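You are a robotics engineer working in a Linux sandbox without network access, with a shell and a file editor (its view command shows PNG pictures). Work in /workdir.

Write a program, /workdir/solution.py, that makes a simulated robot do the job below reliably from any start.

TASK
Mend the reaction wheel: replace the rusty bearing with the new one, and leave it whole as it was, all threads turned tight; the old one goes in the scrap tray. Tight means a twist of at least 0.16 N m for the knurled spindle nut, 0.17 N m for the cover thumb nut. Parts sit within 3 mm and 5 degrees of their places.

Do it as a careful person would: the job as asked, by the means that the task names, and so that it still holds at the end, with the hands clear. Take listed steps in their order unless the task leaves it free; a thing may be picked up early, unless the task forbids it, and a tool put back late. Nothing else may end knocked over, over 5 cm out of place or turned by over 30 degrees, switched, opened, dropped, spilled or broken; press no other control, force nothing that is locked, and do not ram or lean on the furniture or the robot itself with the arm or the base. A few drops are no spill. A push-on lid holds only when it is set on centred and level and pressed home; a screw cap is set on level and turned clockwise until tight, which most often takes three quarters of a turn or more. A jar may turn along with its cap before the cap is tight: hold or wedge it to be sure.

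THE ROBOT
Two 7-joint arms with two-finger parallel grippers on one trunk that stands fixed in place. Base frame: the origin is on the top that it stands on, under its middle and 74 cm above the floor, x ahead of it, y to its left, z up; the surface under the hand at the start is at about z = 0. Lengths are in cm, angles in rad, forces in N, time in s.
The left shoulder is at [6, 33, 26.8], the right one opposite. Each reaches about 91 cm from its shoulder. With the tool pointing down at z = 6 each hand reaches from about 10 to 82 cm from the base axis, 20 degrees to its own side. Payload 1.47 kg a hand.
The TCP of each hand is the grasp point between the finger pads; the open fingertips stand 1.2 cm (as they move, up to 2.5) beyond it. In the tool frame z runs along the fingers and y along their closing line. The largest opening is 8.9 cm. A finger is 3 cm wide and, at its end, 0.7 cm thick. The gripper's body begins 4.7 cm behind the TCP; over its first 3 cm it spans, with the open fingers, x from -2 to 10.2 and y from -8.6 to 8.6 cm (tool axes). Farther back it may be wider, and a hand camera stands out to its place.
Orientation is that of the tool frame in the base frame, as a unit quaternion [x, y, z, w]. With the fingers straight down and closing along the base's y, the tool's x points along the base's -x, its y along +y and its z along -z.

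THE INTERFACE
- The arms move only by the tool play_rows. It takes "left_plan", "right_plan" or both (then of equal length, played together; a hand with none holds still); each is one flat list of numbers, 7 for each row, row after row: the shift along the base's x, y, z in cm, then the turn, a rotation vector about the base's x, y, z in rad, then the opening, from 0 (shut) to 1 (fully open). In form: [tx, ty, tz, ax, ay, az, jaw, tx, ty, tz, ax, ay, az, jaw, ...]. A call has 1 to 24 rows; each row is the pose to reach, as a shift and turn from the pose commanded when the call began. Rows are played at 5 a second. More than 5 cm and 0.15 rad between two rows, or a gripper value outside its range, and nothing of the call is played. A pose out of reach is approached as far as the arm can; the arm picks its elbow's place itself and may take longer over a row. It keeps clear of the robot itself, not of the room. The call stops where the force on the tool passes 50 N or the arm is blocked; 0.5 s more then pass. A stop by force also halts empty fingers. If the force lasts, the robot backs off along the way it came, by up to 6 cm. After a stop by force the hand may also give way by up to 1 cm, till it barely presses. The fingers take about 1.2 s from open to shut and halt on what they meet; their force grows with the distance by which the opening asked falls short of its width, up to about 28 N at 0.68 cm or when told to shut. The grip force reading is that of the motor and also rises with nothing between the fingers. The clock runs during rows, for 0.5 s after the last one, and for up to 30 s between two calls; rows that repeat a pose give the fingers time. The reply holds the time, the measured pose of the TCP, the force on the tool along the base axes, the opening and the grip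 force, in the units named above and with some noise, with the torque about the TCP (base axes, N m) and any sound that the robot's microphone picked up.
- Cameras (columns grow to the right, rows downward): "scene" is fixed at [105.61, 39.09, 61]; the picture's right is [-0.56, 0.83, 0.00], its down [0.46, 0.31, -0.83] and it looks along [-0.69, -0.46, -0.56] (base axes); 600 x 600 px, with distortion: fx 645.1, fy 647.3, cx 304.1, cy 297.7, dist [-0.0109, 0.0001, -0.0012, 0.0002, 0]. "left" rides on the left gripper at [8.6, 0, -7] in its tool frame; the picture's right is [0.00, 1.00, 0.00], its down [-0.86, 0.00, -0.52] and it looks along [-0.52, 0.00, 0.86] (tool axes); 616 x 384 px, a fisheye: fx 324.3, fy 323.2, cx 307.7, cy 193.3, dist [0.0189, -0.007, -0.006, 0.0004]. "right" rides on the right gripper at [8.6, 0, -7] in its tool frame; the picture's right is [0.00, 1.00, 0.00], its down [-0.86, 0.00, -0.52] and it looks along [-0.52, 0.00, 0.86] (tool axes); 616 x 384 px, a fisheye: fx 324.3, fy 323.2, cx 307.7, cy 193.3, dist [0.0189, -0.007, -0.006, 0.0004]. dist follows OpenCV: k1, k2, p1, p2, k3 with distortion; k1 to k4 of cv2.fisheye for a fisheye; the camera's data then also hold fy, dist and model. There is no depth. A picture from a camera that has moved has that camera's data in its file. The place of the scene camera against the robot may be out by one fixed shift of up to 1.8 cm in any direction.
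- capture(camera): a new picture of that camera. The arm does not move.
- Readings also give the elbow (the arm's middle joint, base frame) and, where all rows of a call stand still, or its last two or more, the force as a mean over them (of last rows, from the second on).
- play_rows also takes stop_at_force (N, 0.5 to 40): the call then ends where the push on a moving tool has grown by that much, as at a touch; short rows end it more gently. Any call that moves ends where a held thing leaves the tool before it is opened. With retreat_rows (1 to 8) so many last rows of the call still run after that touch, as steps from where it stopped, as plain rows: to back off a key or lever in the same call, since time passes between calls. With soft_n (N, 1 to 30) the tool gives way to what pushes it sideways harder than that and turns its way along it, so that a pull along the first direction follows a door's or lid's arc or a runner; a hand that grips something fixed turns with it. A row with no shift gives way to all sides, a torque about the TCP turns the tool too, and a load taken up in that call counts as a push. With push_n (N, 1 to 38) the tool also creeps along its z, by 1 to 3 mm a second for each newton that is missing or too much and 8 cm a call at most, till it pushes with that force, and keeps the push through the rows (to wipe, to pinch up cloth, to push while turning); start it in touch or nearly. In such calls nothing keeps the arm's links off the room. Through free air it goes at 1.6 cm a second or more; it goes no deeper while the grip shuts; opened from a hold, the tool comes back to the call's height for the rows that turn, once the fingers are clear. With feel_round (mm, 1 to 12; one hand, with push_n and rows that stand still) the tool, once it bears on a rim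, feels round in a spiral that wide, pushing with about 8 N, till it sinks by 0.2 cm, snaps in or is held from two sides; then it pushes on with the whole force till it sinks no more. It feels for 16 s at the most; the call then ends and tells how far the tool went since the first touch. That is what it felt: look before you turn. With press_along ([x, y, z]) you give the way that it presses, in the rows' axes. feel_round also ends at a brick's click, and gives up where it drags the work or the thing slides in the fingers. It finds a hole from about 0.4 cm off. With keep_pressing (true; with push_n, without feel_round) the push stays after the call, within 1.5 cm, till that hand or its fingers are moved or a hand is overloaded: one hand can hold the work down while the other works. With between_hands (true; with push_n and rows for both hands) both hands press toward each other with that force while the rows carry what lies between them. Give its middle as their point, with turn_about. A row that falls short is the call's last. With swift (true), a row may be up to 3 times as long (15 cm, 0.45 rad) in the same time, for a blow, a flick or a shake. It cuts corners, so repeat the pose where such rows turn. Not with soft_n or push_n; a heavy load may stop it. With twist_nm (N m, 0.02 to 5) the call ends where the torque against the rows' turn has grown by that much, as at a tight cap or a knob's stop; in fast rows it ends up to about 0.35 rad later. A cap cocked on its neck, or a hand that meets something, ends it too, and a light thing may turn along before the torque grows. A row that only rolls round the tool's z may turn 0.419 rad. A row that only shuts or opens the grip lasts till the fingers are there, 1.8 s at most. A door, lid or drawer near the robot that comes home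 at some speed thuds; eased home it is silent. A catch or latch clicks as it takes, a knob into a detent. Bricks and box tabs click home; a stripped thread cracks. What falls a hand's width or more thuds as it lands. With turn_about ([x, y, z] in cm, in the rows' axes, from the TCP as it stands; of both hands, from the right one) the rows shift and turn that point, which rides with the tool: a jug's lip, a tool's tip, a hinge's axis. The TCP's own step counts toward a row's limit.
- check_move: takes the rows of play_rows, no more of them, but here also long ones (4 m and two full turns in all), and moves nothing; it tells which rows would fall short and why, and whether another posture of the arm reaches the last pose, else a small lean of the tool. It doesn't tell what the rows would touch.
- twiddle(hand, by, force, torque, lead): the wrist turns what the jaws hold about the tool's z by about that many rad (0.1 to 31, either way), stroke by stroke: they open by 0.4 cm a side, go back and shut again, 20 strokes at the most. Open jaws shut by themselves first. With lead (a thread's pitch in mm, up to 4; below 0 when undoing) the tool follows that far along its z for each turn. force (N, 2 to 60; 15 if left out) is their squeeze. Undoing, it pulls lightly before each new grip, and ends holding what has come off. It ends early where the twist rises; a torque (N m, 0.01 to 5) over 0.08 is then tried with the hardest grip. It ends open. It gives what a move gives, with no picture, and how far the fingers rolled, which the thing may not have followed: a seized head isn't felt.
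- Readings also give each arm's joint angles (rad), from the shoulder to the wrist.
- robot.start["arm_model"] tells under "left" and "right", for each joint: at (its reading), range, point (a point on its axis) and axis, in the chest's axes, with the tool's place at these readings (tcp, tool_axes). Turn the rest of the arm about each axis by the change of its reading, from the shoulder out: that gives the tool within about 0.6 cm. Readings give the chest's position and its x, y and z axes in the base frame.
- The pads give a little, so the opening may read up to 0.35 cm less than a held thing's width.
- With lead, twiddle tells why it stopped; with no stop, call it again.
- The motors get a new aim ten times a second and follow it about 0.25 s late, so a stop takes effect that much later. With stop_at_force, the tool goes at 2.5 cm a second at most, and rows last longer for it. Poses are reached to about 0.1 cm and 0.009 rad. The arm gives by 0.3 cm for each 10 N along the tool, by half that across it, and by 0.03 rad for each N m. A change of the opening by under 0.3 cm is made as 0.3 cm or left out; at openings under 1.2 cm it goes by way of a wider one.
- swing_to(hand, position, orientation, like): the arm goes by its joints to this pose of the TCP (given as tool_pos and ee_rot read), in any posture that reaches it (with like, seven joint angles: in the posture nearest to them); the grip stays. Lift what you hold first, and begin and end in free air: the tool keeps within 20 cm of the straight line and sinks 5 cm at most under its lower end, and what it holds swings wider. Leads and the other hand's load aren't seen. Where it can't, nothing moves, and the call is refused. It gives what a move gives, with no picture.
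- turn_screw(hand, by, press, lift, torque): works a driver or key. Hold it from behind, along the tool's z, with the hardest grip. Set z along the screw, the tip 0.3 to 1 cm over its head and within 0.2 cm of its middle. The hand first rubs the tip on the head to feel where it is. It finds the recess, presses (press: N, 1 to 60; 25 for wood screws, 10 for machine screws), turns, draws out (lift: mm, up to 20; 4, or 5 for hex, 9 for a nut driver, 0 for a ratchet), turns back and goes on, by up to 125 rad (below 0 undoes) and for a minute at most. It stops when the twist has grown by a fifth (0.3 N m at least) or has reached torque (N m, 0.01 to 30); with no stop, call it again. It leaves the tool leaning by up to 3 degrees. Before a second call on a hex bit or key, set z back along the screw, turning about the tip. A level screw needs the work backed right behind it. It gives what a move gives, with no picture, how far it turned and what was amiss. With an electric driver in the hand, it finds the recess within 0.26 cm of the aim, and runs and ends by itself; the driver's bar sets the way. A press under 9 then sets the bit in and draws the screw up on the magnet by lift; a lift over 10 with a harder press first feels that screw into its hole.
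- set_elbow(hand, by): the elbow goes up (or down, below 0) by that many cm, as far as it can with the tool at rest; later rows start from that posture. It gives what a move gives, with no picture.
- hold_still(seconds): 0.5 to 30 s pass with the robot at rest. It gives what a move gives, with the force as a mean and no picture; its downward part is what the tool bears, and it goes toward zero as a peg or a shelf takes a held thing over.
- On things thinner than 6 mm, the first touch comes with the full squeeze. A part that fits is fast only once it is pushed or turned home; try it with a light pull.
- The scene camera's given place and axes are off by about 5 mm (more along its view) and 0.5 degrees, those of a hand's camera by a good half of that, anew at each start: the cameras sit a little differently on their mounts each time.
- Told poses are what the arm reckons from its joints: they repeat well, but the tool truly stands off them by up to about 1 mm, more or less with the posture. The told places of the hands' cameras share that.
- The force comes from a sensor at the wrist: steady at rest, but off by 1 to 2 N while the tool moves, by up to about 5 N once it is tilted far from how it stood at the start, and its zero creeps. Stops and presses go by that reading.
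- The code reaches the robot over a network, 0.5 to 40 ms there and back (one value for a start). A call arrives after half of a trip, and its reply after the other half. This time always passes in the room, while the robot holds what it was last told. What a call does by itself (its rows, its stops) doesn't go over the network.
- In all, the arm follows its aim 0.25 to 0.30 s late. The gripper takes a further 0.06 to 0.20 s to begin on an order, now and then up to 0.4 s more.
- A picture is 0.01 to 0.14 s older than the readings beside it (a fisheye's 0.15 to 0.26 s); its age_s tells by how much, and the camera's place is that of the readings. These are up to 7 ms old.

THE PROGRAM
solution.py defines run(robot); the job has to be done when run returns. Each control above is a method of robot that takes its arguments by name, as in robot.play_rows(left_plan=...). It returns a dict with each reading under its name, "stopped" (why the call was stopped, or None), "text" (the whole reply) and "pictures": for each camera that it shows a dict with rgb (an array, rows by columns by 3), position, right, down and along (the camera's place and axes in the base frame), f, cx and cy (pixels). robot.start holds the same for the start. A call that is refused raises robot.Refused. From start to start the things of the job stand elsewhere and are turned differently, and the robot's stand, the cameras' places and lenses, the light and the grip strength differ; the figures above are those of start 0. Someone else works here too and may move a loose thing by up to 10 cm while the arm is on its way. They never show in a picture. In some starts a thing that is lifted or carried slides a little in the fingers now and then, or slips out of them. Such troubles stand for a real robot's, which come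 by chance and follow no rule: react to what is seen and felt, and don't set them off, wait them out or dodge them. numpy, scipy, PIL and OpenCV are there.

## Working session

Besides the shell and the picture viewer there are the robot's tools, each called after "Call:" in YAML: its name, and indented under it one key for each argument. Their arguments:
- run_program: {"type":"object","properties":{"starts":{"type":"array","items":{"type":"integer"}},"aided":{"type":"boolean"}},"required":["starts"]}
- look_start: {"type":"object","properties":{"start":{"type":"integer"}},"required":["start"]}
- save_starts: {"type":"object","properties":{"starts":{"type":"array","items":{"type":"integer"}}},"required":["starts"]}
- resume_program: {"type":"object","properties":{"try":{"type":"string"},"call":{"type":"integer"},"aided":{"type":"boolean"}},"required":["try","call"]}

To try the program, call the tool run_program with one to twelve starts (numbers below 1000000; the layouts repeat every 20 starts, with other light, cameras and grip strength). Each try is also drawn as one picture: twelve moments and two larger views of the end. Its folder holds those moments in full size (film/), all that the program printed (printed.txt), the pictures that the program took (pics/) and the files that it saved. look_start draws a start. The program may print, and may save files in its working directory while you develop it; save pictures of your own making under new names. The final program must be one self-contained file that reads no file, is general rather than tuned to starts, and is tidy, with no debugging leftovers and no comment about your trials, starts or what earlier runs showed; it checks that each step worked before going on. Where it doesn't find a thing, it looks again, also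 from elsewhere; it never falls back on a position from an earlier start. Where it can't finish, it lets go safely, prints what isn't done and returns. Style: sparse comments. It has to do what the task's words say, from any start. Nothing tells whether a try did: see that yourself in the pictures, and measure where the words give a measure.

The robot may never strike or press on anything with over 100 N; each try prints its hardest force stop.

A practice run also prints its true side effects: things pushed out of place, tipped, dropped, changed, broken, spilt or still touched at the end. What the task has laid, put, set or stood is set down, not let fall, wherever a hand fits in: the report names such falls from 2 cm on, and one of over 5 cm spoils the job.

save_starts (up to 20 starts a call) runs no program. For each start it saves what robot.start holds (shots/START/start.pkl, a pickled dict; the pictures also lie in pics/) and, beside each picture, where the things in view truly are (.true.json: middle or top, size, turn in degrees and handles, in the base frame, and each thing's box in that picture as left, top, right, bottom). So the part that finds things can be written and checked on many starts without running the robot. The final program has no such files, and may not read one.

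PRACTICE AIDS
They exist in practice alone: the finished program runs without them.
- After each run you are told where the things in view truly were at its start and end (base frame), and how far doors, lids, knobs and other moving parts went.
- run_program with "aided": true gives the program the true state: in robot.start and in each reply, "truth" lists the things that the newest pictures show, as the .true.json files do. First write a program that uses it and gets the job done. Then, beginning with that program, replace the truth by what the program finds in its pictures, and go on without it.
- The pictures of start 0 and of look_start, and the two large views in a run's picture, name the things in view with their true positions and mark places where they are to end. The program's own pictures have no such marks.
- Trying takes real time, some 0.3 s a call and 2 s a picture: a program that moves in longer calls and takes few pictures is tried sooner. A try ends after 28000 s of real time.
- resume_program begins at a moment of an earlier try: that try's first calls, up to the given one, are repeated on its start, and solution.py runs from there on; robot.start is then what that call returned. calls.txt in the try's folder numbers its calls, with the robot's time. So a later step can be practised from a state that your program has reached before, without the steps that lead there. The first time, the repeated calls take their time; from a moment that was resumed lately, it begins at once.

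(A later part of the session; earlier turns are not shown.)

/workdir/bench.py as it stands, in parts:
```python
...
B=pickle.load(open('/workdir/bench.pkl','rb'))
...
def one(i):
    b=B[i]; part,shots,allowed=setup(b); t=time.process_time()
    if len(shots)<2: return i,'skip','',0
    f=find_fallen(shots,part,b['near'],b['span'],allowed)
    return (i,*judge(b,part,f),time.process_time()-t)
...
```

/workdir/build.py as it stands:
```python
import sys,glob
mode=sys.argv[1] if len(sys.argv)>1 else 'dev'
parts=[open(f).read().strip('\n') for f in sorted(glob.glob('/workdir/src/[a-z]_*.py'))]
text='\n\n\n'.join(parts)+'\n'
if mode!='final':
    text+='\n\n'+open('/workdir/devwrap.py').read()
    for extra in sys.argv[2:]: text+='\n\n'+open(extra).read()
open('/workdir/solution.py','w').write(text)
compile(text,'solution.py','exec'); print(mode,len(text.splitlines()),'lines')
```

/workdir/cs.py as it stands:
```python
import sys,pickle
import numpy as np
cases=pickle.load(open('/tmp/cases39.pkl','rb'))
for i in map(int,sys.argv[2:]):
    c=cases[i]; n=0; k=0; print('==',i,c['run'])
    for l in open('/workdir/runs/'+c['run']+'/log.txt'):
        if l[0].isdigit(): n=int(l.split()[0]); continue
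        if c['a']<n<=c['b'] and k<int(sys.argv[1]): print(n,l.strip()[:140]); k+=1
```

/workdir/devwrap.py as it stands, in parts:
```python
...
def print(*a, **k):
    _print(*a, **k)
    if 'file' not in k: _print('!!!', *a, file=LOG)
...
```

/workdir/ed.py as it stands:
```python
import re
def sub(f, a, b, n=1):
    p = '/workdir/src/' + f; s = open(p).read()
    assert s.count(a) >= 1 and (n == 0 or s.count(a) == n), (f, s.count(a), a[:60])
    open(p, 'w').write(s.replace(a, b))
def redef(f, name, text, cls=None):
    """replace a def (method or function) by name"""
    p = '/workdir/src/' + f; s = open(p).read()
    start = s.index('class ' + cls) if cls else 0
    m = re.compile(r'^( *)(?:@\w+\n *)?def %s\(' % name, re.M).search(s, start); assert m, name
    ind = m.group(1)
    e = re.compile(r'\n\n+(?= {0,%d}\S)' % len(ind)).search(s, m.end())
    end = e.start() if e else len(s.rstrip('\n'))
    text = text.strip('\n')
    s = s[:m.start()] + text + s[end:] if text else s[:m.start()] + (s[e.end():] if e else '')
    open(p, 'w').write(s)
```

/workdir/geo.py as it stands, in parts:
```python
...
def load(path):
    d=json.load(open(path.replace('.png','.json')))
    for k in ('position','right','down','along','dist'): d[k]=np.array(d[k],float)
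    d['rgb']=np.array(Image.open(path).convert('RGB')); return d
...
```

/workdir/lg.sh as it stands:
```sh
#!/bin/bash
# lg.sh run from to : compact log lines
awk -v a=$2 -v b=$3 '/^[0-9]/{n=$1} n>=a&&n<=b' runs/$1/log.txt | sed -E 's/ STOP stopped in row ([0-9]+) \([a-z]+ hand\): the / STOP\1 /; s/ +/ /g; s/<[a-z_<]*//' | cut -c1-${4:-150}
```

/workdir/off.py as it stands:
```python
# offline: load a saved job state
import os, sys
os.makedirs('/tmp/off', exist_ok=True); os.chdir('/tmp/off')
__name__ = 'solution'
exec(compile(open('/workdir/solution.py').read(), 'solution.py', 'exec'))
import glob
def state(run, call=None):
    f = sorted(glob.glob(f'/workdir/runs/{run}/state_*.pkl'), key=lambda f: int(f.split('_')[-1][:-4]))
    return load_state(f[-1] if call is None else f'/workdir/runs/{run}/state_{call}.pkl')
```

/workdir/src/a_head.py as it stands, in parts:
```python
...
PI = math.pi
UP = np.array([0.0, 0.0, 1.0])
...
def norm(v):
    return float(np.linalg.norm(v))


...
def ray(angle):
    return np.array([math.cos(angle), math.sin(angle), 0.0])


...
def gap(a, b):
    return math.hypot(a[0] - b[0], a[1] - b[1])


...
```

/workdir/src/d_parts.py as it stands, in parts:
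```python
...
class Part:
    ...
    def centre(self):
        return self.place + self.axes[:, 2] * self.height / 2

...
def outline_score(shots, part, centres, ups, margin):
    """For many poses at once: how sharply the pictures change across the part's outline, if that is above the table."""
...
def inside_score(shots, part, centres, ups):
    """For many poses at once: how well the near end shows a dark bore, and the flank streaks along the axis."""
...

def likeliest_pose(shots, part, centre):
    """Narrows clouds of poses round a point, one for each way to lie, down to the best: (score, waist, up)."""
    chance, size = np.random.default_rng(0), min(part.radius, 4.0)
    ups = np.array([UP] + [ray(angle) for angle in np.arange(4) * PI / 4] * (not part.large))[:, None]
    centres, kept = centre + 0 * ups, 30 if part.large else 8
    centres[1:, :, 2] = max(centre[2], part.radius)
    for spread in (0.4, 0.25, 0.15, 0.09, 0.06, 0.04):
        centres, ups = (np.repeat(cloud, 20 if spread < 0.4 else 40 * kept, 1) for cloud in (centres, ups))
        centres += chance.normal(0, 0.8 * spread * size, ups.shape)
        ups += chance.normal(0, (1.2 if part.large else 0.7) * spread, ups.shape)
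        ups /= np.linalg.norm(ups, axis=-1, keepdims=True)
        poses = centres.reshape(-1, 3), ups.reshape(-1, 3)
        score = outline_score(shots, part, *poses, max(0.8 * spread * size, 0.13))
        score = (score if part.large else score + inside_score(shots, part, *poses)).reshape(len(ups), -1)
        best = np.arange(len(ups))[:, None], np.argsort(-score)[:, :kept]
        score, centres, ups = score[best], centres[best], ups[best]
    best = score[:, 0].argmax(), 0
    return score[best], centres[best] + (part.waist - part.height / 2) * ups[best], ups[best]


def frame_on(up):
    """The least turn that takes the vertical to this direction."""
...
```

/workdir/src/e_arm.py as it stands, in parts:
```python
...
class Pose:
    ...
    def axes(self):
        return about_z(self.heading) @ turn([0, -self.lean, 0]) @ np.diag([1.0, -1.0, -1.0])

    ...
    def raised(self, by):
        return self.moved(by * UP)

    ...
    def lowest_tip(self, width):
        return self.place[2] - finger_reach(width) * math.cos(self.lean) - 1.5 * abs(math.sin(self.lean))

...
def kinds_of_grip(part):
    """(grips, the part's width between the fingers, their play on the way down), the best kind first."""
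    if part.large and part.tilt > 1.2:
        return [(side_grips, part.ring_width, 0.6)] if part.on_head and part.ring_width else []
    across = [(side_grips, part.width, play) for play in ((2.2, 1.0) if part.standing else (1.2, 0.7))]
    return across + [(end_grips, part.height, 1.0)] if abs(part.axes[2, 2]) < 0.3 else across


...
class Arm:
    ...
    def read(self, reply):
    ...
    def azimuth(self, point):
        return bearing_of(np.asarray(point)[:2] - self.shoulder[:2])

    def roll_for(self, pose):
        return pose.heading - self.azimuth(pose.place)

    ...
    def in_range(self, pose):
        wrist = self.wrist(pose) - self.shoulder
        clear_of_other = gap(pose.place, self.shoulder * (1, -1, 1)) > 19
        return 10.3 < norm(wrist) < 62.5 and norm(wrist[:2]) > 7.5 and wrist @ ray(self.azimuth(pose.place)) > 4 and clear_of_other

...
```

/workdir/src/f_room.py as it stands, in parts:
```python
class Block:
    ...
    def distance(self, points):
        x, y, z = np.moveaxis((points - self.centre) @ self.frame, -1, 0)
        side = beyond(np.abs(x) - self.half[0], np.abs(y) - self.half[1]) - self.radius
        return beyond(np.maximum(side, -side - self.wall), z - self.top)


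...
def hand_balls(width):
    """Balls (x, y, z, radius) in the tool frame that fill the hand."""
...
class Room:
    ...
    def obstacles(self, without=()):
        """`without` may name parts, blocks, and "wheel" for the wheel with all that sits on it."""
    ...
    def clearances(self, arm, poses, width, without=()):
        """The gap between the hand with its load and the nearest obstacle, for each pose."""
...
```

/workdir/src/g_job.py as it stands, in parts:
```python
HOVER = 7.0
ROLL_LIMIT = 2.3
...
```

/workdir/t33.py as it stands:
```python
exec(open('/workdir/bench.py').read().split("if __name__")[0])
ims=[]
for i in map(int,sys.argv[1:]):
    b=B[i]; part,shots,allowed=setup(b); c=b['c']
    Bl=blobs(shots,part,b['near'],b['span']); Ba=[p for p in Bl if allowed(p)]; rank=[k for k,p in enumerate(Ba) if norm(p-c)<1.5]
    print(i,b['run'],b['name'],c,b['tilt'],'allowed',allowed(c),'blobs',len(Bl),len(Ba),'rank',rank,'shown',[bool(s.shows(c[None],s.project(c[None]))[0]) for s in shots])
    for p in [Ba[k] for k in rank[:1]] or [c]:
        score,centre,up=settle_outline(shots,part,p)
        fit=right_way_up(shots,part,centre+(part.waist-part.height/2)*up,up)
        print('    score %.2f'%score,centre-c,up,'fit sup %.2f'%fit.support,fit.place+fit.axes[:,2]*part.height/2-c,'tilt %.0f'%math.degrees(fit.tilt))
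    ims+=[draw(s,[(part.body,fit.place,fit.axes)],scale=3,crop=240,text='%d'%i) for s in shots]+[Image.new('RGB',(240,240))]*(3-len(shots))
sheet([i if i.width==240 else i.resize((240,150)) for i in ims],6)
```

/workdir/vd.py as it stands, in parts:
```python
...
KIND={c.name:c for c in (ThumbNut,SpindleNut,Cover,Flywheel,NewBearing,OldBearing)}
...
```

```bash
cd /workdir; cat > t35.py <<'E'
exec(open('/workdir/bench.py').read().split("if __name__")[0])
exec(open('/workdir/src_bak4/d_parts.py').read()); KIND={c.name:c for c in (ThumbNut,SpindleNut,Cover,Flywheel,NewBearing,OldBearing)}
for i in (227,226,90,102,384,280,316): print(one(i),B[i]['run'],B[i]['c'])
E
timeout 300 python3 t35.py; sed -i 's/settle_outline(shots,part,p)/likeliest_pose(shots,part,p)/; s/centre+(part.waist-part.height\/2)\*up,up)/centre,up)/' t33.py; timeout 200 python3 t33.py 90 102 384 280 316 227
```

```text
(227, 'none', '', 1.0509873719999998) 037_start306 [63.4 52.   1.7]
(226, 'none', '', 2.597472471) 037_start306 [63.4 52.   1.7]
(90, 'none', '', 0.6256772540000002) 028_start133 [63.5 34.8  1.2]
(102, 'wrong', 'e2.6,0.0 t180 s0.50', 2.920060608) 028_start135 [44.9 19.1  1. ]
(384, 'ok', 'e0.2,0.0 t90 s0.47', 3.217044759) 039_start304 [36.6 29.7  1.2]
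(280, 'none', '', 3.534609123000001) 037_start313 [41.8  9.8  1.1]
(316, 'wrong', 'e0.1,-0.1 t0 s0.63', 2.872233479) 039_start300 [17.7 -6.6  0.8]
90 028_start133 thumb nut [63.5 34.8  1.2] 90 allowed False blobs 13 1 rank [0] shown [True, True, True]
    score 0.94 [ 0.019 -0.027  0.139] [-0.106  0.271  0.957] fit sup 0.20 [ 0.028 -0.026 -0.279] tilt 3
102 028_start135 thumb nut [44.9 19.1  1. ] 180 allowed True blobs 22 22 rank [0, 2, 6, 7, 8, 11] shown [True, True, True]
    score 1.03 [ 0.104 -0.117  0.25 ] [-0.157  0.208  0.965] fit sup 0.32 [ 0.205 -0.126 -0.107] tilt 17
384 039_start304 thumb nut [36.6 29.7  1.2] 90 allowed True blobs 42 25 rank [0, 1, 4, 5, 6, 7, 9, 20] shown [True, True, True]
    score 0.84 [-0.183 -0.068  0.339] [-0.439  0.233  0.868] fit sup 0.25 [-0.083 -0.072 -0.016] tilt 3
280 037_start313 thumb nut [41.8  9.8  1.1] 51 allowed True blobs 49 37 rank [0, 5, 13, 16, 21] shown [False, True, True]
    score 0.89 [-0.13  -0.089  0.516] [ 0.519  0.239 -0.821] fit sup 0.26 [ 0.15  -0.001  0.288] tilt 38
316 039_start300 spindle nut [17.7 -6.6  0.8] 180 allowed True blobs 45 45 rank [0, 1, 2, 3, 7, 8] shown [True, True, True]
    score 1.20 [ 0.148  0.025 -0.065] [-0.032  0.007  0.999] fit sup 0.63 [ 0.146  0.031 -0.249] tilt 4
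227 037_start306 cover [63.4 52.   1.7] 0 allowed False blobs 6 2 rank [] shown [True, True, True]
    score 0.70 [ 0.017 -0.173 -1.412] [-0.052  0.003  0.999] fit sup 0.48 [ 0.063 -0.136 -0.048] tilt 0
```

View /workdir/v/a.png

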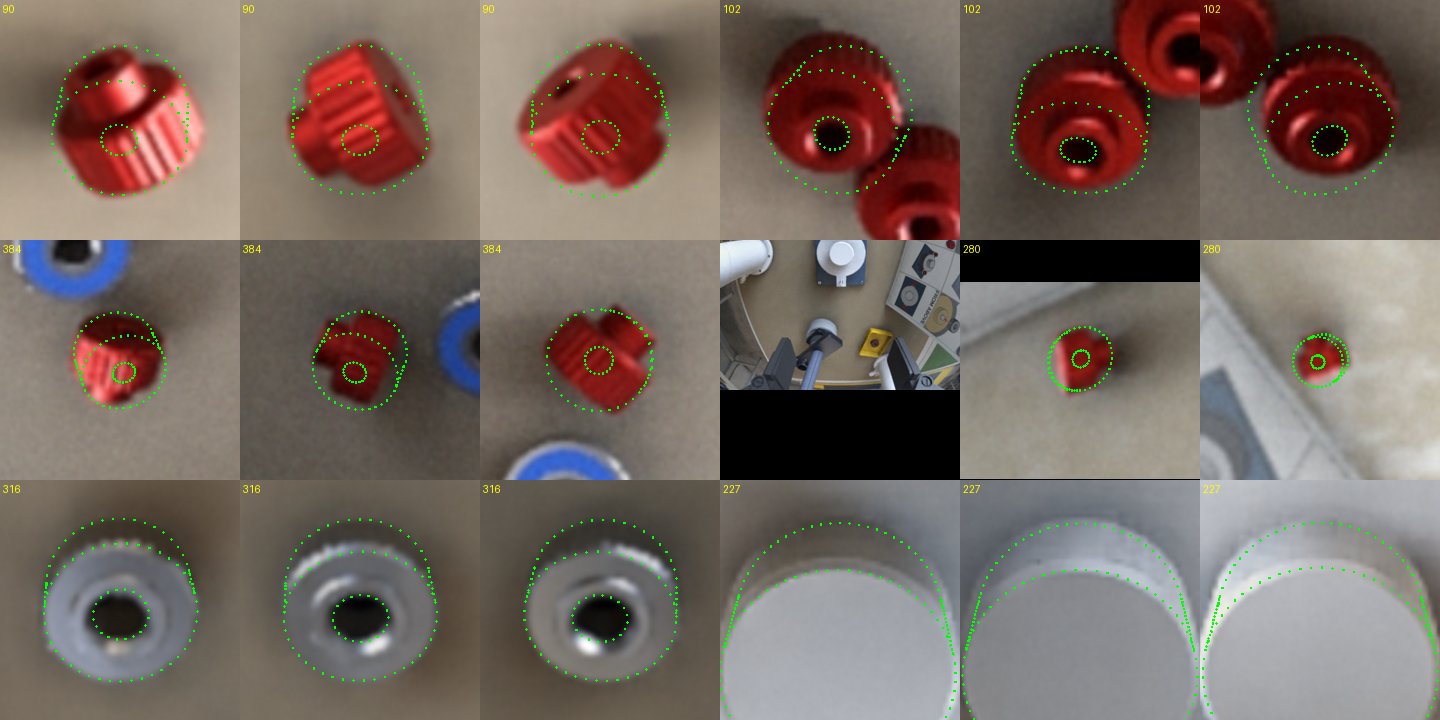

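```bash
cd /workdir; cat > e25.py <<'E'
from ed import *
redef('d_parts.py','likeliest_pose','''
def likeliest_pose(shots, part, centre):
    """Narrows clouds of poses round a point, one for each way to lie, down to the best: (score, waist, up)."""
    chance, size = np.random.default_rng(0), min(part.radius, 4.0)
    lying = [(ray(angle), -ray(angle)) for angle in np.arange(4) * PI / 4]
    ups, kept = (np.array([[UP, UP]]), 30) if part.large else (np.array([(UP, -UP), *lying]), 8)
    centres = centre + 0 * ups
    centres[1:, :, 2] = max(centre[2], part.radius)
    for spread in (0.4, 0.25, 0.15, 0.09, 0.06, 0.04):
        centres, ups = (np.repeat(cloud, 20 if spread < 0.4 else 20 * kept, 1) for cloud in (centres, ups))
        centres += chance.normal(0, 0.75 * spread * size, ups.shape)
        ups += chance.normal(0, (1.2 if part.large else 0.7) * spread, ups.shape)
        ups /= np.linalg.norm(ups, axis=-1, keepdims=True)
        poses = centres.reshape(-1, 3), ups.reshape(-1, 3)
        score = outline_score(shots, part, *poses, max(0.8 * spread * size, 0.13))
        score = (score if part.large else score + inside_score(shots, part, *poses)).reshape(len(ups), -1)
        best = np.arange(len(ups))[:, None], np.argsort(-score)[:, :kept]
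        score, centres, ups = score[best], centres[best], ups[best]
    best = score[:, 0].argmax(), 0
    return score[best], centres[best] + (part.waist - part.height / 2) * ups[best], ups[best]
''')
E
python3 e25.py; time timeout 575 python3 bench.py "b['name']=='thumb nut' and b['tilt']>5 and (i%2==0 or b['tilt']%90>5)"
```

```text
('thumb nut', 0) 58/61 5.5s 90 t90 z1.2 none  | 102 t180 z1.0 wrong e2.6,0.0 t180 s0.51 | 532 t90 z1.2 none 
('thumb nut', 2) 42/42 5.2s 
('thumb nut', 3) 3/4 5.3s 280 t51 z1.1 false e17.3,2.7 t0 s0.42
real	5m0.038s
user	9m37.641s
sys	0m1.961s
```

```bash
cd /workdir; python3 build.py dev >/dev/null; cat > t36.py <<'E'
exec(open('/workdir/off.py').read())
cases=pickle.load(open('/tmp/cases39.pkl','rb'))
NAMES={'thumb nut':ThumbNut,'spindle nut':SpindleNut,'new bearing':NewBearing}
def after(c):
    calls=sorted(int(f.split('_')[-1][:-4]) for f in glob.glob(f"/workdir/runs/{c['run']}/state_*.pkl"))
    return state(c['run'],min(x for x in calls if x>=c['b']))
for i in map(int,sys.argv[1:]):
    c=cases[i]; job=after(c); room=job.room
    part=min((p for p in room.parts if p.name==c['part'] and p.place is not None and not p.seated),key=lambda p:gap(p.place,c['at']) if i!=3 else gap(p.place,(37.9,16.1)))
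    print('==',i,c['run'],part.name,part.centre,'tilt %.2f'%part.tilt,'leaflet',room.leaflet and (room.leaflet.foot,round(room.leaflet.back,2)))
    width=math.hypot(part.width,part.height)
    for grips,w,opening in [(g,w,w+p) for g,w,p in kinds_of_grip(part)]+[(rough_grips,part.width,width+0.6)]:
        for arm in job.arms:
            arm.load=None
            P=[p for _,p in grips(part,arm.azimuth(part.centre)) if p.lowest_tip(w)>0 and abs(arm.roll_for(p))<ROLL_LIMIT]
            Q=[p for p in P if arm.in_range(p) and arm.in_range(p.raised(HOVER))]
            if not Q: print('  ',grips.__name__,arm.name,len(P),'none in range'); continue
            rooms=np.min([room.clearances(arm,[p.raised(z) for p in Q],opening,[part]) for z in (0,3,HOVER)],axis=0); k=rooms.argmax(); p=Q[k]
            balls=hand_balls(opening); pts=p.place+balls[:,:3]@p.axes.T
            o=min(room.obstacles([part]),key=lambda o:(o.distance(pts)-balls[:,3]).min()); d=o.distance(pts)-balls[:,3]
            print('  ',grips.__name__,'%.1f'%opening,arm.name,len(P),len(Q),'ok',(rooms>0.05).sum(),'best %.2f roll %.1f lean %.2f'%(rooms[k],arm.roll_for(p),p.lean),'ball',balls[d.argmin()],'%.2f'%d.min(),'leaflet' if o is room.leaflet else o.top)
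E
timeout 300 python3 t36.py 2 12 13 17 19 25 27
```

```text
== 2 039_start302 thumb nut [38.24 15.7   0.66] tilt 3.14 leaflet (array([55.93, 16.63,  0.  ]), np.float64(1.51))
   side_grips left 0 none in range
   side_grips right 0 none in range
   side_grips left 0 none in range
   side_grips right 0 none in range
   rough_grips left 0 none in range
   rough_grips right 0 none in range
== 12 039_start306 thumb nut [ 26.47 -11.43   1.16] tilt 0.90 leaflet (array([39.01, -0.89,  0.  ]), np.float64(-0.76))
   side_grips 3.5 left 18 18 ok 0 best -0.42 roll 1.5 lean -0.00 ball [ 0.7  -2.47  0.09  0.95] -0.42 2.5
   side_grips 3.5 right 8 8 ok 0 best -0.55 roll -0.6 lean -0.00 ball [-0.7  -2.47  0.09  0.95] -0.55 2.5
   side_grips 3.0 left 18 18 ok 0 best -0.20 roll 1.5 lean -0.00 ball [ 0.7  -2.22  0.15  0.95] -0.20 2.5
   side_grips 3.0 right 8 8 ok 0 best -0.33 roll -0.6 lean -0.00 ball [-0.7  -2.22  0.15  0.95] -0.33 2.5
   rough_grips left 0 none in range
   rough_grips right 0 none in range
== 13 039_start306 new bearing [28.65 -9.93  0.69] tilt 0.00 leaflet (array([39.01, -0.89,  0.  ]), np.float64(-0.76))
   side_grips 5.4 left 255 255 ok 0 best -0.47 roll 1.2 lean 0.70 ball [0.9  3.15 1.47 0.6 ] -0.47 leaflet
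   side_grips 5.4 right 255 255 ok 0 best -0.43 roll -0.9 lean 0.70 ball [-0.7   3.4  -0.18  0.95] -0.43 2.796622074141667
   side_grips 4.2 left 255 255 ok 0 best -0.49 roll 1.5 lean 0.70 ball [-0.9   2.54  1.66  0.6 ] -0.49 leaflet
   side_grips 4.2 right 255 255 ok 0 best -0.31 roll -0.6 lean 0.70 ball [-0.7   2.79  0.01  0.95] -0.31 2.796622074141667
   rough_grips 4.1 left 87 87 ok 0 best -0.71 roll -0.6 lean 0.00 ball [ 0.9  -2.49  1.67  0.6 ] -0.71 leaflet
   rough_grips 4.1 right 87 87 ok 0 best -0.75 roll -0.6 lean 0.00 ball [0.9  2.49 1.67 0.6 ] -0.75 leaflet
== 17 039_start308 thumb nut [44.67 -1.05  1.24] tilt 0.98 leaflet (array([62.81, -9.14,  0.  ]), np.float64(4.99))
   side_grips 3.5 left 6 6 ok 0 best -0.49 roll -0.6 lean -0.00 ball [-0.9  -2.23  1.74  0.6 ] -0.49 1.0
   side_grips 3.5 right 17 17 ok 0 best -0.49 roll -2.1 lean -0.00 ball [-0.9  -2.23  1.74  0.6 ] -0.49 1.0
   side_grips 3.0 left 6 6 ok 0 best -0.54 roll -0.5 lean -0.00 ball [ 0.9  -1.97  1.8   0.6 ] -0.54 1.0
   side_grips 3.0 right 17 17 ok 0 best -0.42 roll -1.8 lean -0.00 ball [ 0.9  -1.97  1.8   0.6 ] -0.42 1.0
   rough_grips left 0 none in range
   rough_grips right 0 none in range
== 19 039_start312 thumb nut [40.91 -4.34  1.  ] tilt 3.14 leaflet (array([55.5, -6.5,  0. ]), np.float64(-1.61))
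   side_grips 3.5 left 60 60 ok 0 best -0.73 roll -2.1 lean -0.00 ball [-0.9   2.23  1.74  0.6 ] -0.73 1.0
   side_grips 3.5 right 60 60 ok 0 best -0.22 roll 0.9 lean -0.00 ball [ 8.3  0.  -7.3  2.7] -0.22 7.6
   side_grips 3.0 left 60 60 ok 0 best -0.66 roll -2.1 lean -0.50 ball [ 0.   -2.72 -2.15  1.7 ] -0.66 leaflet
   side_grips 3.0 right 60 60 ok 0 best -0.22 roll 0.9 lean -0.00 ball [ 8.3  0.  -7.3  2.7] -0.22 7.6
   rough_grips 3.7 left 174 174 ok 0 best 0.01 roll -0.7 lean 0.35 ball [0.9  2.29 1.73 0.6 ] 0.01 leaflet
   rough_grips 3.7 right 174 174 ok 0 best -0.17 roll 0.9 lean 0.00 ball [ 8.3  0.  -7.3  2.7] -0.17 7.6
== 25 039_start317 thumb nut [57.29 27.04  1.26] tilt 0.77 leaflet (array([43.97, 12.04,  0.  ]), np.float64(-0.76))
   side_grips 3.5 left 12 12 ok 0 best -3.24 roll -0.9 lean -0.00 ball [ 8.3  0.  -7.3  2.7] -3.24 leaflet
   side_grips right 18 none in range
   side_grips 3.0 left 12 12 ok 0 best -3.24 roll -0.9 lean -0.00 ball [ 8.3  0.  -7.3  2.7] -3.24 leaflet
   side_grips right 18 none in range
   rough_grips left 0 none in range
   rough_grips right 0 none in rangeTraceback (most recent call last):
  File "/workdir/t36.py", line 8, in <module>
    c=cases[i]; job=after(c); room=job.room
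                    ~~~~~^^^
  File "/workdir/t36.py", line 6, in after
    return state(c['run'],min(x for x in calls if x>=c['b']))
                          ~~~^^^^^^^^^^^^^^^^^^^^^^^^^^^^^^^
ValueError: min() iterable argument is empty
```

```bash
cd /workdir; python3 cs.py 22 19 | cut -c1-120; ./lg.sh 039_start312 112 126 190; echo; python3 cs.py 12 26 11 | cut -c1-130; grep -B8 -A3 "arm met something" runs/039_start317/log.txt | cut -c1-200
```

```text
== 19 039_start312
88 === STEP take thumb nut call 88 real 288 cpu 11
100 sight thumb nut shot 18 span 0.4 NONE err [6.50 7.83 5.60] yaw -180.0 tilt 180 BAD
100 fallen thumb nut shot 18 n 3 span 16 NONE err [-5.87 1.04 0.00] yaw -180.0 tilt 180 BAD
100 sight thumb nut shot 18 span 16 NONE err [-5.87 1.04 0.00] yaw -180.0 tilt 180 BAD
112 sight thumb nut shot 21 span 0.4 NONE err [6.50 7.83 5.60] yaw -180.0 tilt 180 BAD
112 fallen thumb nut shot 21 n 3 span 28 at [45.76 -4.29 1.00] tilt 180 sup 0.53 err [-0.04 -0.09 0.00] yaw -180.0 tilt 
124 fallen thumb nut shot 24 n 3 span 2.36 at [45.74 -4.28 1.00] tilt 180 sup 0.55 err [-0.06 -0.08 0.00] yaw -180.0 til
135 !!! the thumb nut lay so that the hand could not take it
151 sight thumb nut shot 27 span 0.4 NONE err [1.50 7.83 5.60] yaw -179.0 tilt 180 BAD
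151 fallen thumb nut shot 27 n 3 span 16 at [50.80 -4.29 0.38] tilt 0 sup 0.58 err [0.00 -0.09 -0.62] yaw -179.0 tilt 18
163 fallen thumb nut shot 30 n 3 span 2.36 at [50.79 -4.30 1.00] tilt 180 sup 0.55 err [-0.01 -0.10 0.00] yaw -179.0 til
174 !!! the thumb nut lay so that the hand could not take it
190 sight thumb nut shot 33 span 0.4 NONE truth -
190 fallen thumb nut shot 33 n 3 span 16 at [45.82 -4.32 0.33] tilt 0 sup 0.60 truth -
202 fallen thumb nut shot 36 n 3 span 2.36 at [45.80 -4.32 1.00] tilt 180 sup 0.55 truth -
213 !!! the thumb nut lay so that the hand could not take it
229 sight thumb nut shot 39 span 0.4 NONE err [1.50 7.93 5.60] yaw -179.0 tilt 180 BAD
229 fallen thumb nut shot 39 n 3 span 16 at [50.82 -4.36 0.43] tilt 0 sup 0.62 err [0.02 -0.06 -0.57] yaw -179.0 tilt 18
241 fallen thumb nut shot 42 n 3 span 2.36 at [50.80 -4.32 1.00] tilt 180 sup 0.56 err [-0.00 -0.02 0.00] yaw -179.0 til
252 !!! the thumb nut lay so that the hand could not take it
268 sight thumb nut shot 45 span 0.4 NONE err [6.50 7.93 5.60] yaw -179.0 tilt 180 BAD
268 fallen thumb nut shot 45 n 3 span 16 at [45.80 -4.35 1.00] tilt 180 sup 0.57 err [0.00 -0.05 0.00] yaw -179.0 tilt 1
112 171 l pause hold [39.89 -3.18 27.94] h1.08 l0.003 F[0.5 -0.1 -0.5] T[0.04 0.10 -0.01] w8.88 j1.93 e55 
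 sight thumb nut shot 21 span 0.4 NONE err [6.50 7.83 5.60] yaw -180.0 tilt 180 BAD
 fallen thumb nut shot 21 n 3 span 28 at [45.76 -4.29 1.00] tilt 180 sup 0.53 err [-0.04 -0.09 0.00] yaw -180.0 tilt 180
115 177 l travel 10 [45.70 -4.30 10.00] h0.95 l0.002 F[0.9 -0.1 -0.8] T[-0.02 0.14 -0.01] w8.88 j1.91 e50 
116 178 l pause hold [45.70 -4.31 10.02] h0.95 l0.002 F[0.8 0.1 -0.4] T[0.01 0.13 -0.01] w8.88 j1.91 e50 
119 181 l travel 11 [45.74 -4.29 9.99] h-0.75 l0.003 F[0.7 -0.2 -0.8] T[0.02 0.07 -0.01] w8.88 j0.36 e49 
120 182 l pause hold [45.74 -4.30 10.01] h-0.75 l0.003 F[0.4 -0.0 -0.5] T[0.04 0.07 -0.01] w8.88 j0.36 e49 
123 185 l travel 11 [45.78 -4.27 9.96] h-2.45 l0.004 F[0.7 -0.3 -0.9] T[0.03 0.04 -0.01] w8.88 j-1.18 e46 
124 186 l pause hold [45.77 -4.28 9.97] h-2.45 l0.004 F[0.4 -0.1 -0.6] T[0.05 0.05 -0.02] w8.88 j-1.18 e46 
 fallen thumb nut shot 24 n 3 span 2.36 at [45.74 -4.28 1.00] tilt 180 sup 0.55 err [-0.06 -0.08 0.00] yaw -180.0 tilt 180

== 26 039_start317
2811 === STEP take new bearing call 2811 real 3782 cpu 261
2823 sight new bearing shot 304 span 0.4 NONE err [16.48 -6.42 3.00] yaw -5.0 tilt 0 BAD
2823 fallen new bearing shot 304 n 3 span 16 at [12.92 27.16 0.70] tilt 0 sup 0.75 err [-0.08 0.06 0.00] yaw -5.0 tilt 0
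2835 fallen new bearing shot 307 n 3 span 2.48 at [12.93 27.15 0.70] tilt 0 sup 0.65 err [-0.07 0.05 0.00] yaw -5.0 tilt 0
2841 sight new bearing shot 308 span 1.5 at [12.96 27.14 0.01] yaw -0.0 sup 0.72 n 139 err [-0.04 0.04 0.01] yaw -5.0 tilt 0
2844 !!! the left arm met something
2861 !!! no way to get the hand there
2876 !!! no way to get the hand there
2891 !!! no way to get the hand there
2906 !!! no way to get the hand there
2921 !!! no way to get the hand there
2936 !!! no way to get the hand there
== 11 039_start305
3417 === STEP take spindle nut call 3417 real 4320 cpu 335
3429 sight spindle nut shot 410 span 0.4 NONE err [15.26 -11.17 5.60] yaw 127.0 tilt 90 BAD
3429 fallen spindle nut shot 410 n 3 span 16 NONE err [7.20 -9.45 -0.65] yaw 127.0 tilt 90 BAD
3429 sight spindle nut shot 410 span 16 NONE err [7.20 -9.45 -0.65] yaw 127.0 tilt 90 BAD
3442 sight spindle nut shot 413 span 0.4 NONE err [15.26 -11.17 5.60] yaw 127.0 tilt 90 BAD
3442 fallen spindle nut shot 413 n 3 span 28 at [43.50 2.09 1.40] tilt 90 sup 0.58 err [32.50 -24.51 0.00] yaw 127.0 tilt 90 BAD
3455 fallen spindle nut shot 416 n 3 span 2.42 NONE err [32.50 -24.51 0.75] yaw 127.0 tilt 90 BAD
3455 sight spindle nut shot 416 span 3 NONE err [32.50 -24.51 0.75] yaw 127.0 tilt 90 BAD
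3455 sight spindle nut shot 416 span 28 NONE err [7.20 -9.45 -0.65] yaw 127.0 tilt 90 BAD
3467 sight spindle nut shot 419 span 0.4 NONE err [15.26 -11.17 5.60] yaw 127.0 tilt 90 BAD
3467 fallen spindle nut shot 419 n 3 span 45 at [43.80 2.07 1.40] tilt 90 sup 0.68 err [32.80 -24.53 0.00] yaw 127.0 tilt 90 BAD
3480 fallen spindle nut shot 422 n 3 span 2.42 at [44.28 2.25 2.47] tilt 71 sup 0.35 err [33.28 -24.35 1.07] yaw 127.0 tilt 90 BAD
2835 3587 l pause<views_over<look_closely< hold  [22.76 18.82 9.66] h1.00 l0.002 F[0.4 -0.4 -2.3] T[0.07 0.06 0.03] w8.88 j1.60 e51   
   fallen new bearing shot 307 n 3 span 2.48 at [12.93 27.15 0.70] tilt 0 sup 0.65 err [-0.07 0.05 0.00] yaw -5.0 tilt 0
2839 3594 l travel<pick_up<hold_well<take< 20  [13.33 26.62 9.90] h-1.00 l0.349 F[0.5 -0.1 -1.8] T[0.12 0.16 0.07] w8.88 j-0.00 e45   
2840 3595 l set_opening<open_hand<pick_up< 1  [13.33 26.62 9.90] h-1.00 l0.349 F[0.9 -0.1 -1.7] T[0.11 0.19 0.07] w7.00 j-0.00 e45   
2841 3596 l pause<pick_up<hold_well<take<d hold  [13.33 26.62 9.90] h-1.00 l0.349 F[0.9 -0.1 -1.7] T[0.18 0.19 0.06] w7.00 j-0.00 e45   
   sight new bearing shot 308 span 1.5 at [12.96 27.14 0.01] yaw -0.0 sup 0.72 n 139 err [-0.04 0.04 0.01] yaw -5.0 tilt 0
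2843 3597 l set_opening<open_hand<pick_up< 1  [13.34 26.58 9.94] h-1.00 l0.349 F[0.7 -0.1 -1.8] T[0.16 0.14 0.05] w5.40 j0.00 e45   
2844 3598 l settle<come_down<pick_up<hold_ 3  [13.34 26.58 9.94] h-1.00 l0.349 F[0.6 0.0 -1.7] T[0.12 0.14 0.07] w5.40 j0.00 e45 STOP stopped in row 1 (left hand): the arm was blocked (arm near   
!!! the left arm met something
2845 3598 l back_off<drops 1  [13.32 26.58 9.93] h-1.00 l0.347 F[0.3 -0.2 -1.8] T[0.16 0.11 0.04] w5.40 j0.01 e45   
2846 3600 l feel_to<back_off<drops 8 stop_=14 [13.35 26.61 12.98] h-1.00 l0.346 F[0.3 -0.2 -2.4] T[0.18 0.12 0.05] w5.40 j0.00 e44   
2847 3602 l tend_elbow<travel<straighten<b set_ by=-20.38 [13.37 26.54 13.03] h-1.00 l0.346 F[0.6 0.1 -2.2] T[0.14 0.17 0.06] w5.40 j0.90 e23   
```

```bash
cd /workdir && ls && wc -l src/*.py && cat build.py && cat ed.py
```

```text
__pycache__
bench.pkl
bench.py
build.py
cand_035.py
cs.py
dev.py
devwrap.py
drops.py
e1.py
e10.py
e11.py
e12.py
e13.py
e14.py
e15.py
e16.py
e17.py
e18.py
e19.py
e2.py
e20.py
e21.py
e22.py
e23.py
e24.py
e25.py
e3.py
e4.py
e5.py
e6.py
e7.py
e8.py
e9.py
ed.py
ev.py
geo.py
good_029.py
good_035.py
lg.sh
mkbench.py
mont.py
off.py
pics
probe.py
runs
sh.py
shots
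solution.py
src
src_bak1
src_bak2
src_bak3
src_bak4
start0
survey2.py
survey_test.py
t1.py
t10.py
t11.py
t12.py
t13.py
t14.py
t15.py
t16.py
t17.py
t18.py
t19.py
t2.py
t20.py
t21.py
t22.py
t23.py
t24.py
t25.py
t26.py
t27.py
t3.py
t30.py
t31.py
t32.py
t33.py
t34.py
t35.py
t36.py
t4.py
t5.py
t6.py
t7.py
t8.py
t9.py
tab.py
v
vd.py
x_bar.py
x_drop.py
x_flip.py
x_lean.py
x_loop.py
x_meet.py
x_par.py
x_reach.py
x_res.py
x_tw.py
    77 src/a_head.py
   174 src/b_sight.py
   201 src/c_survey.py
   349 src/d_parts.py
   344 src/e_arm.py
   142 src/f_room.py
   883 src/g_job.py
  2170 total
import sys,glob
mode=sys.argv[1] if len(sys.argv)>1 else 'dev'
parts=[open(f).read().strip('\n') for f in sorted(glob.glob('/workdir/src/[a-z]_*.py'))]
text='\n\n\n'.join(parts)+'\n'
if mode!='final':
    text+='\n\n'+open('/workdir/devwrap.py').read()
    for extra in sys.argv[2:]: text+='\n\n'+open(extra).read()
open('/workdir/solution.py','w').write(text)
compile(text,'solution.py','exec'); print(mode,len(text.splitlines()),'lines')
import re
def sub(f, a, b, n=1):
    p = '/workdir/src/' + f; s = open(p).read()
    assert s.count(a) >= 1 and (n == 0 or s.count(a) == n), (f, s.count(a), a[:60])
    open(p, 'w').write(s.replace(a, b))
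def redef(f, name, text, cls=None):
    """replace a def (method or function) by name"""
    p = '/workdir/src/' + f; s = open(p).read()
    start = s.index('class ' + cls) if cls else 0
    m = re.compile(r'^( *)(?:@\w+\n *)?def %s\(' % name, re.M).search(s, start); assert m, name
    ind = m.group(1)
    e = re.compile(r'\n\n+(?= {0,%d}\S)' % len(ind)).search(s, m.end())
    end = e.start() if e else len(s.rstrip('\n'))
    text = text.strip('\n')
    s = s[:m.start()] + text + s[end:] if text else s[:m.start()] + (s[e.end():] if e else '')
    open(p, 'w').write(s)
```

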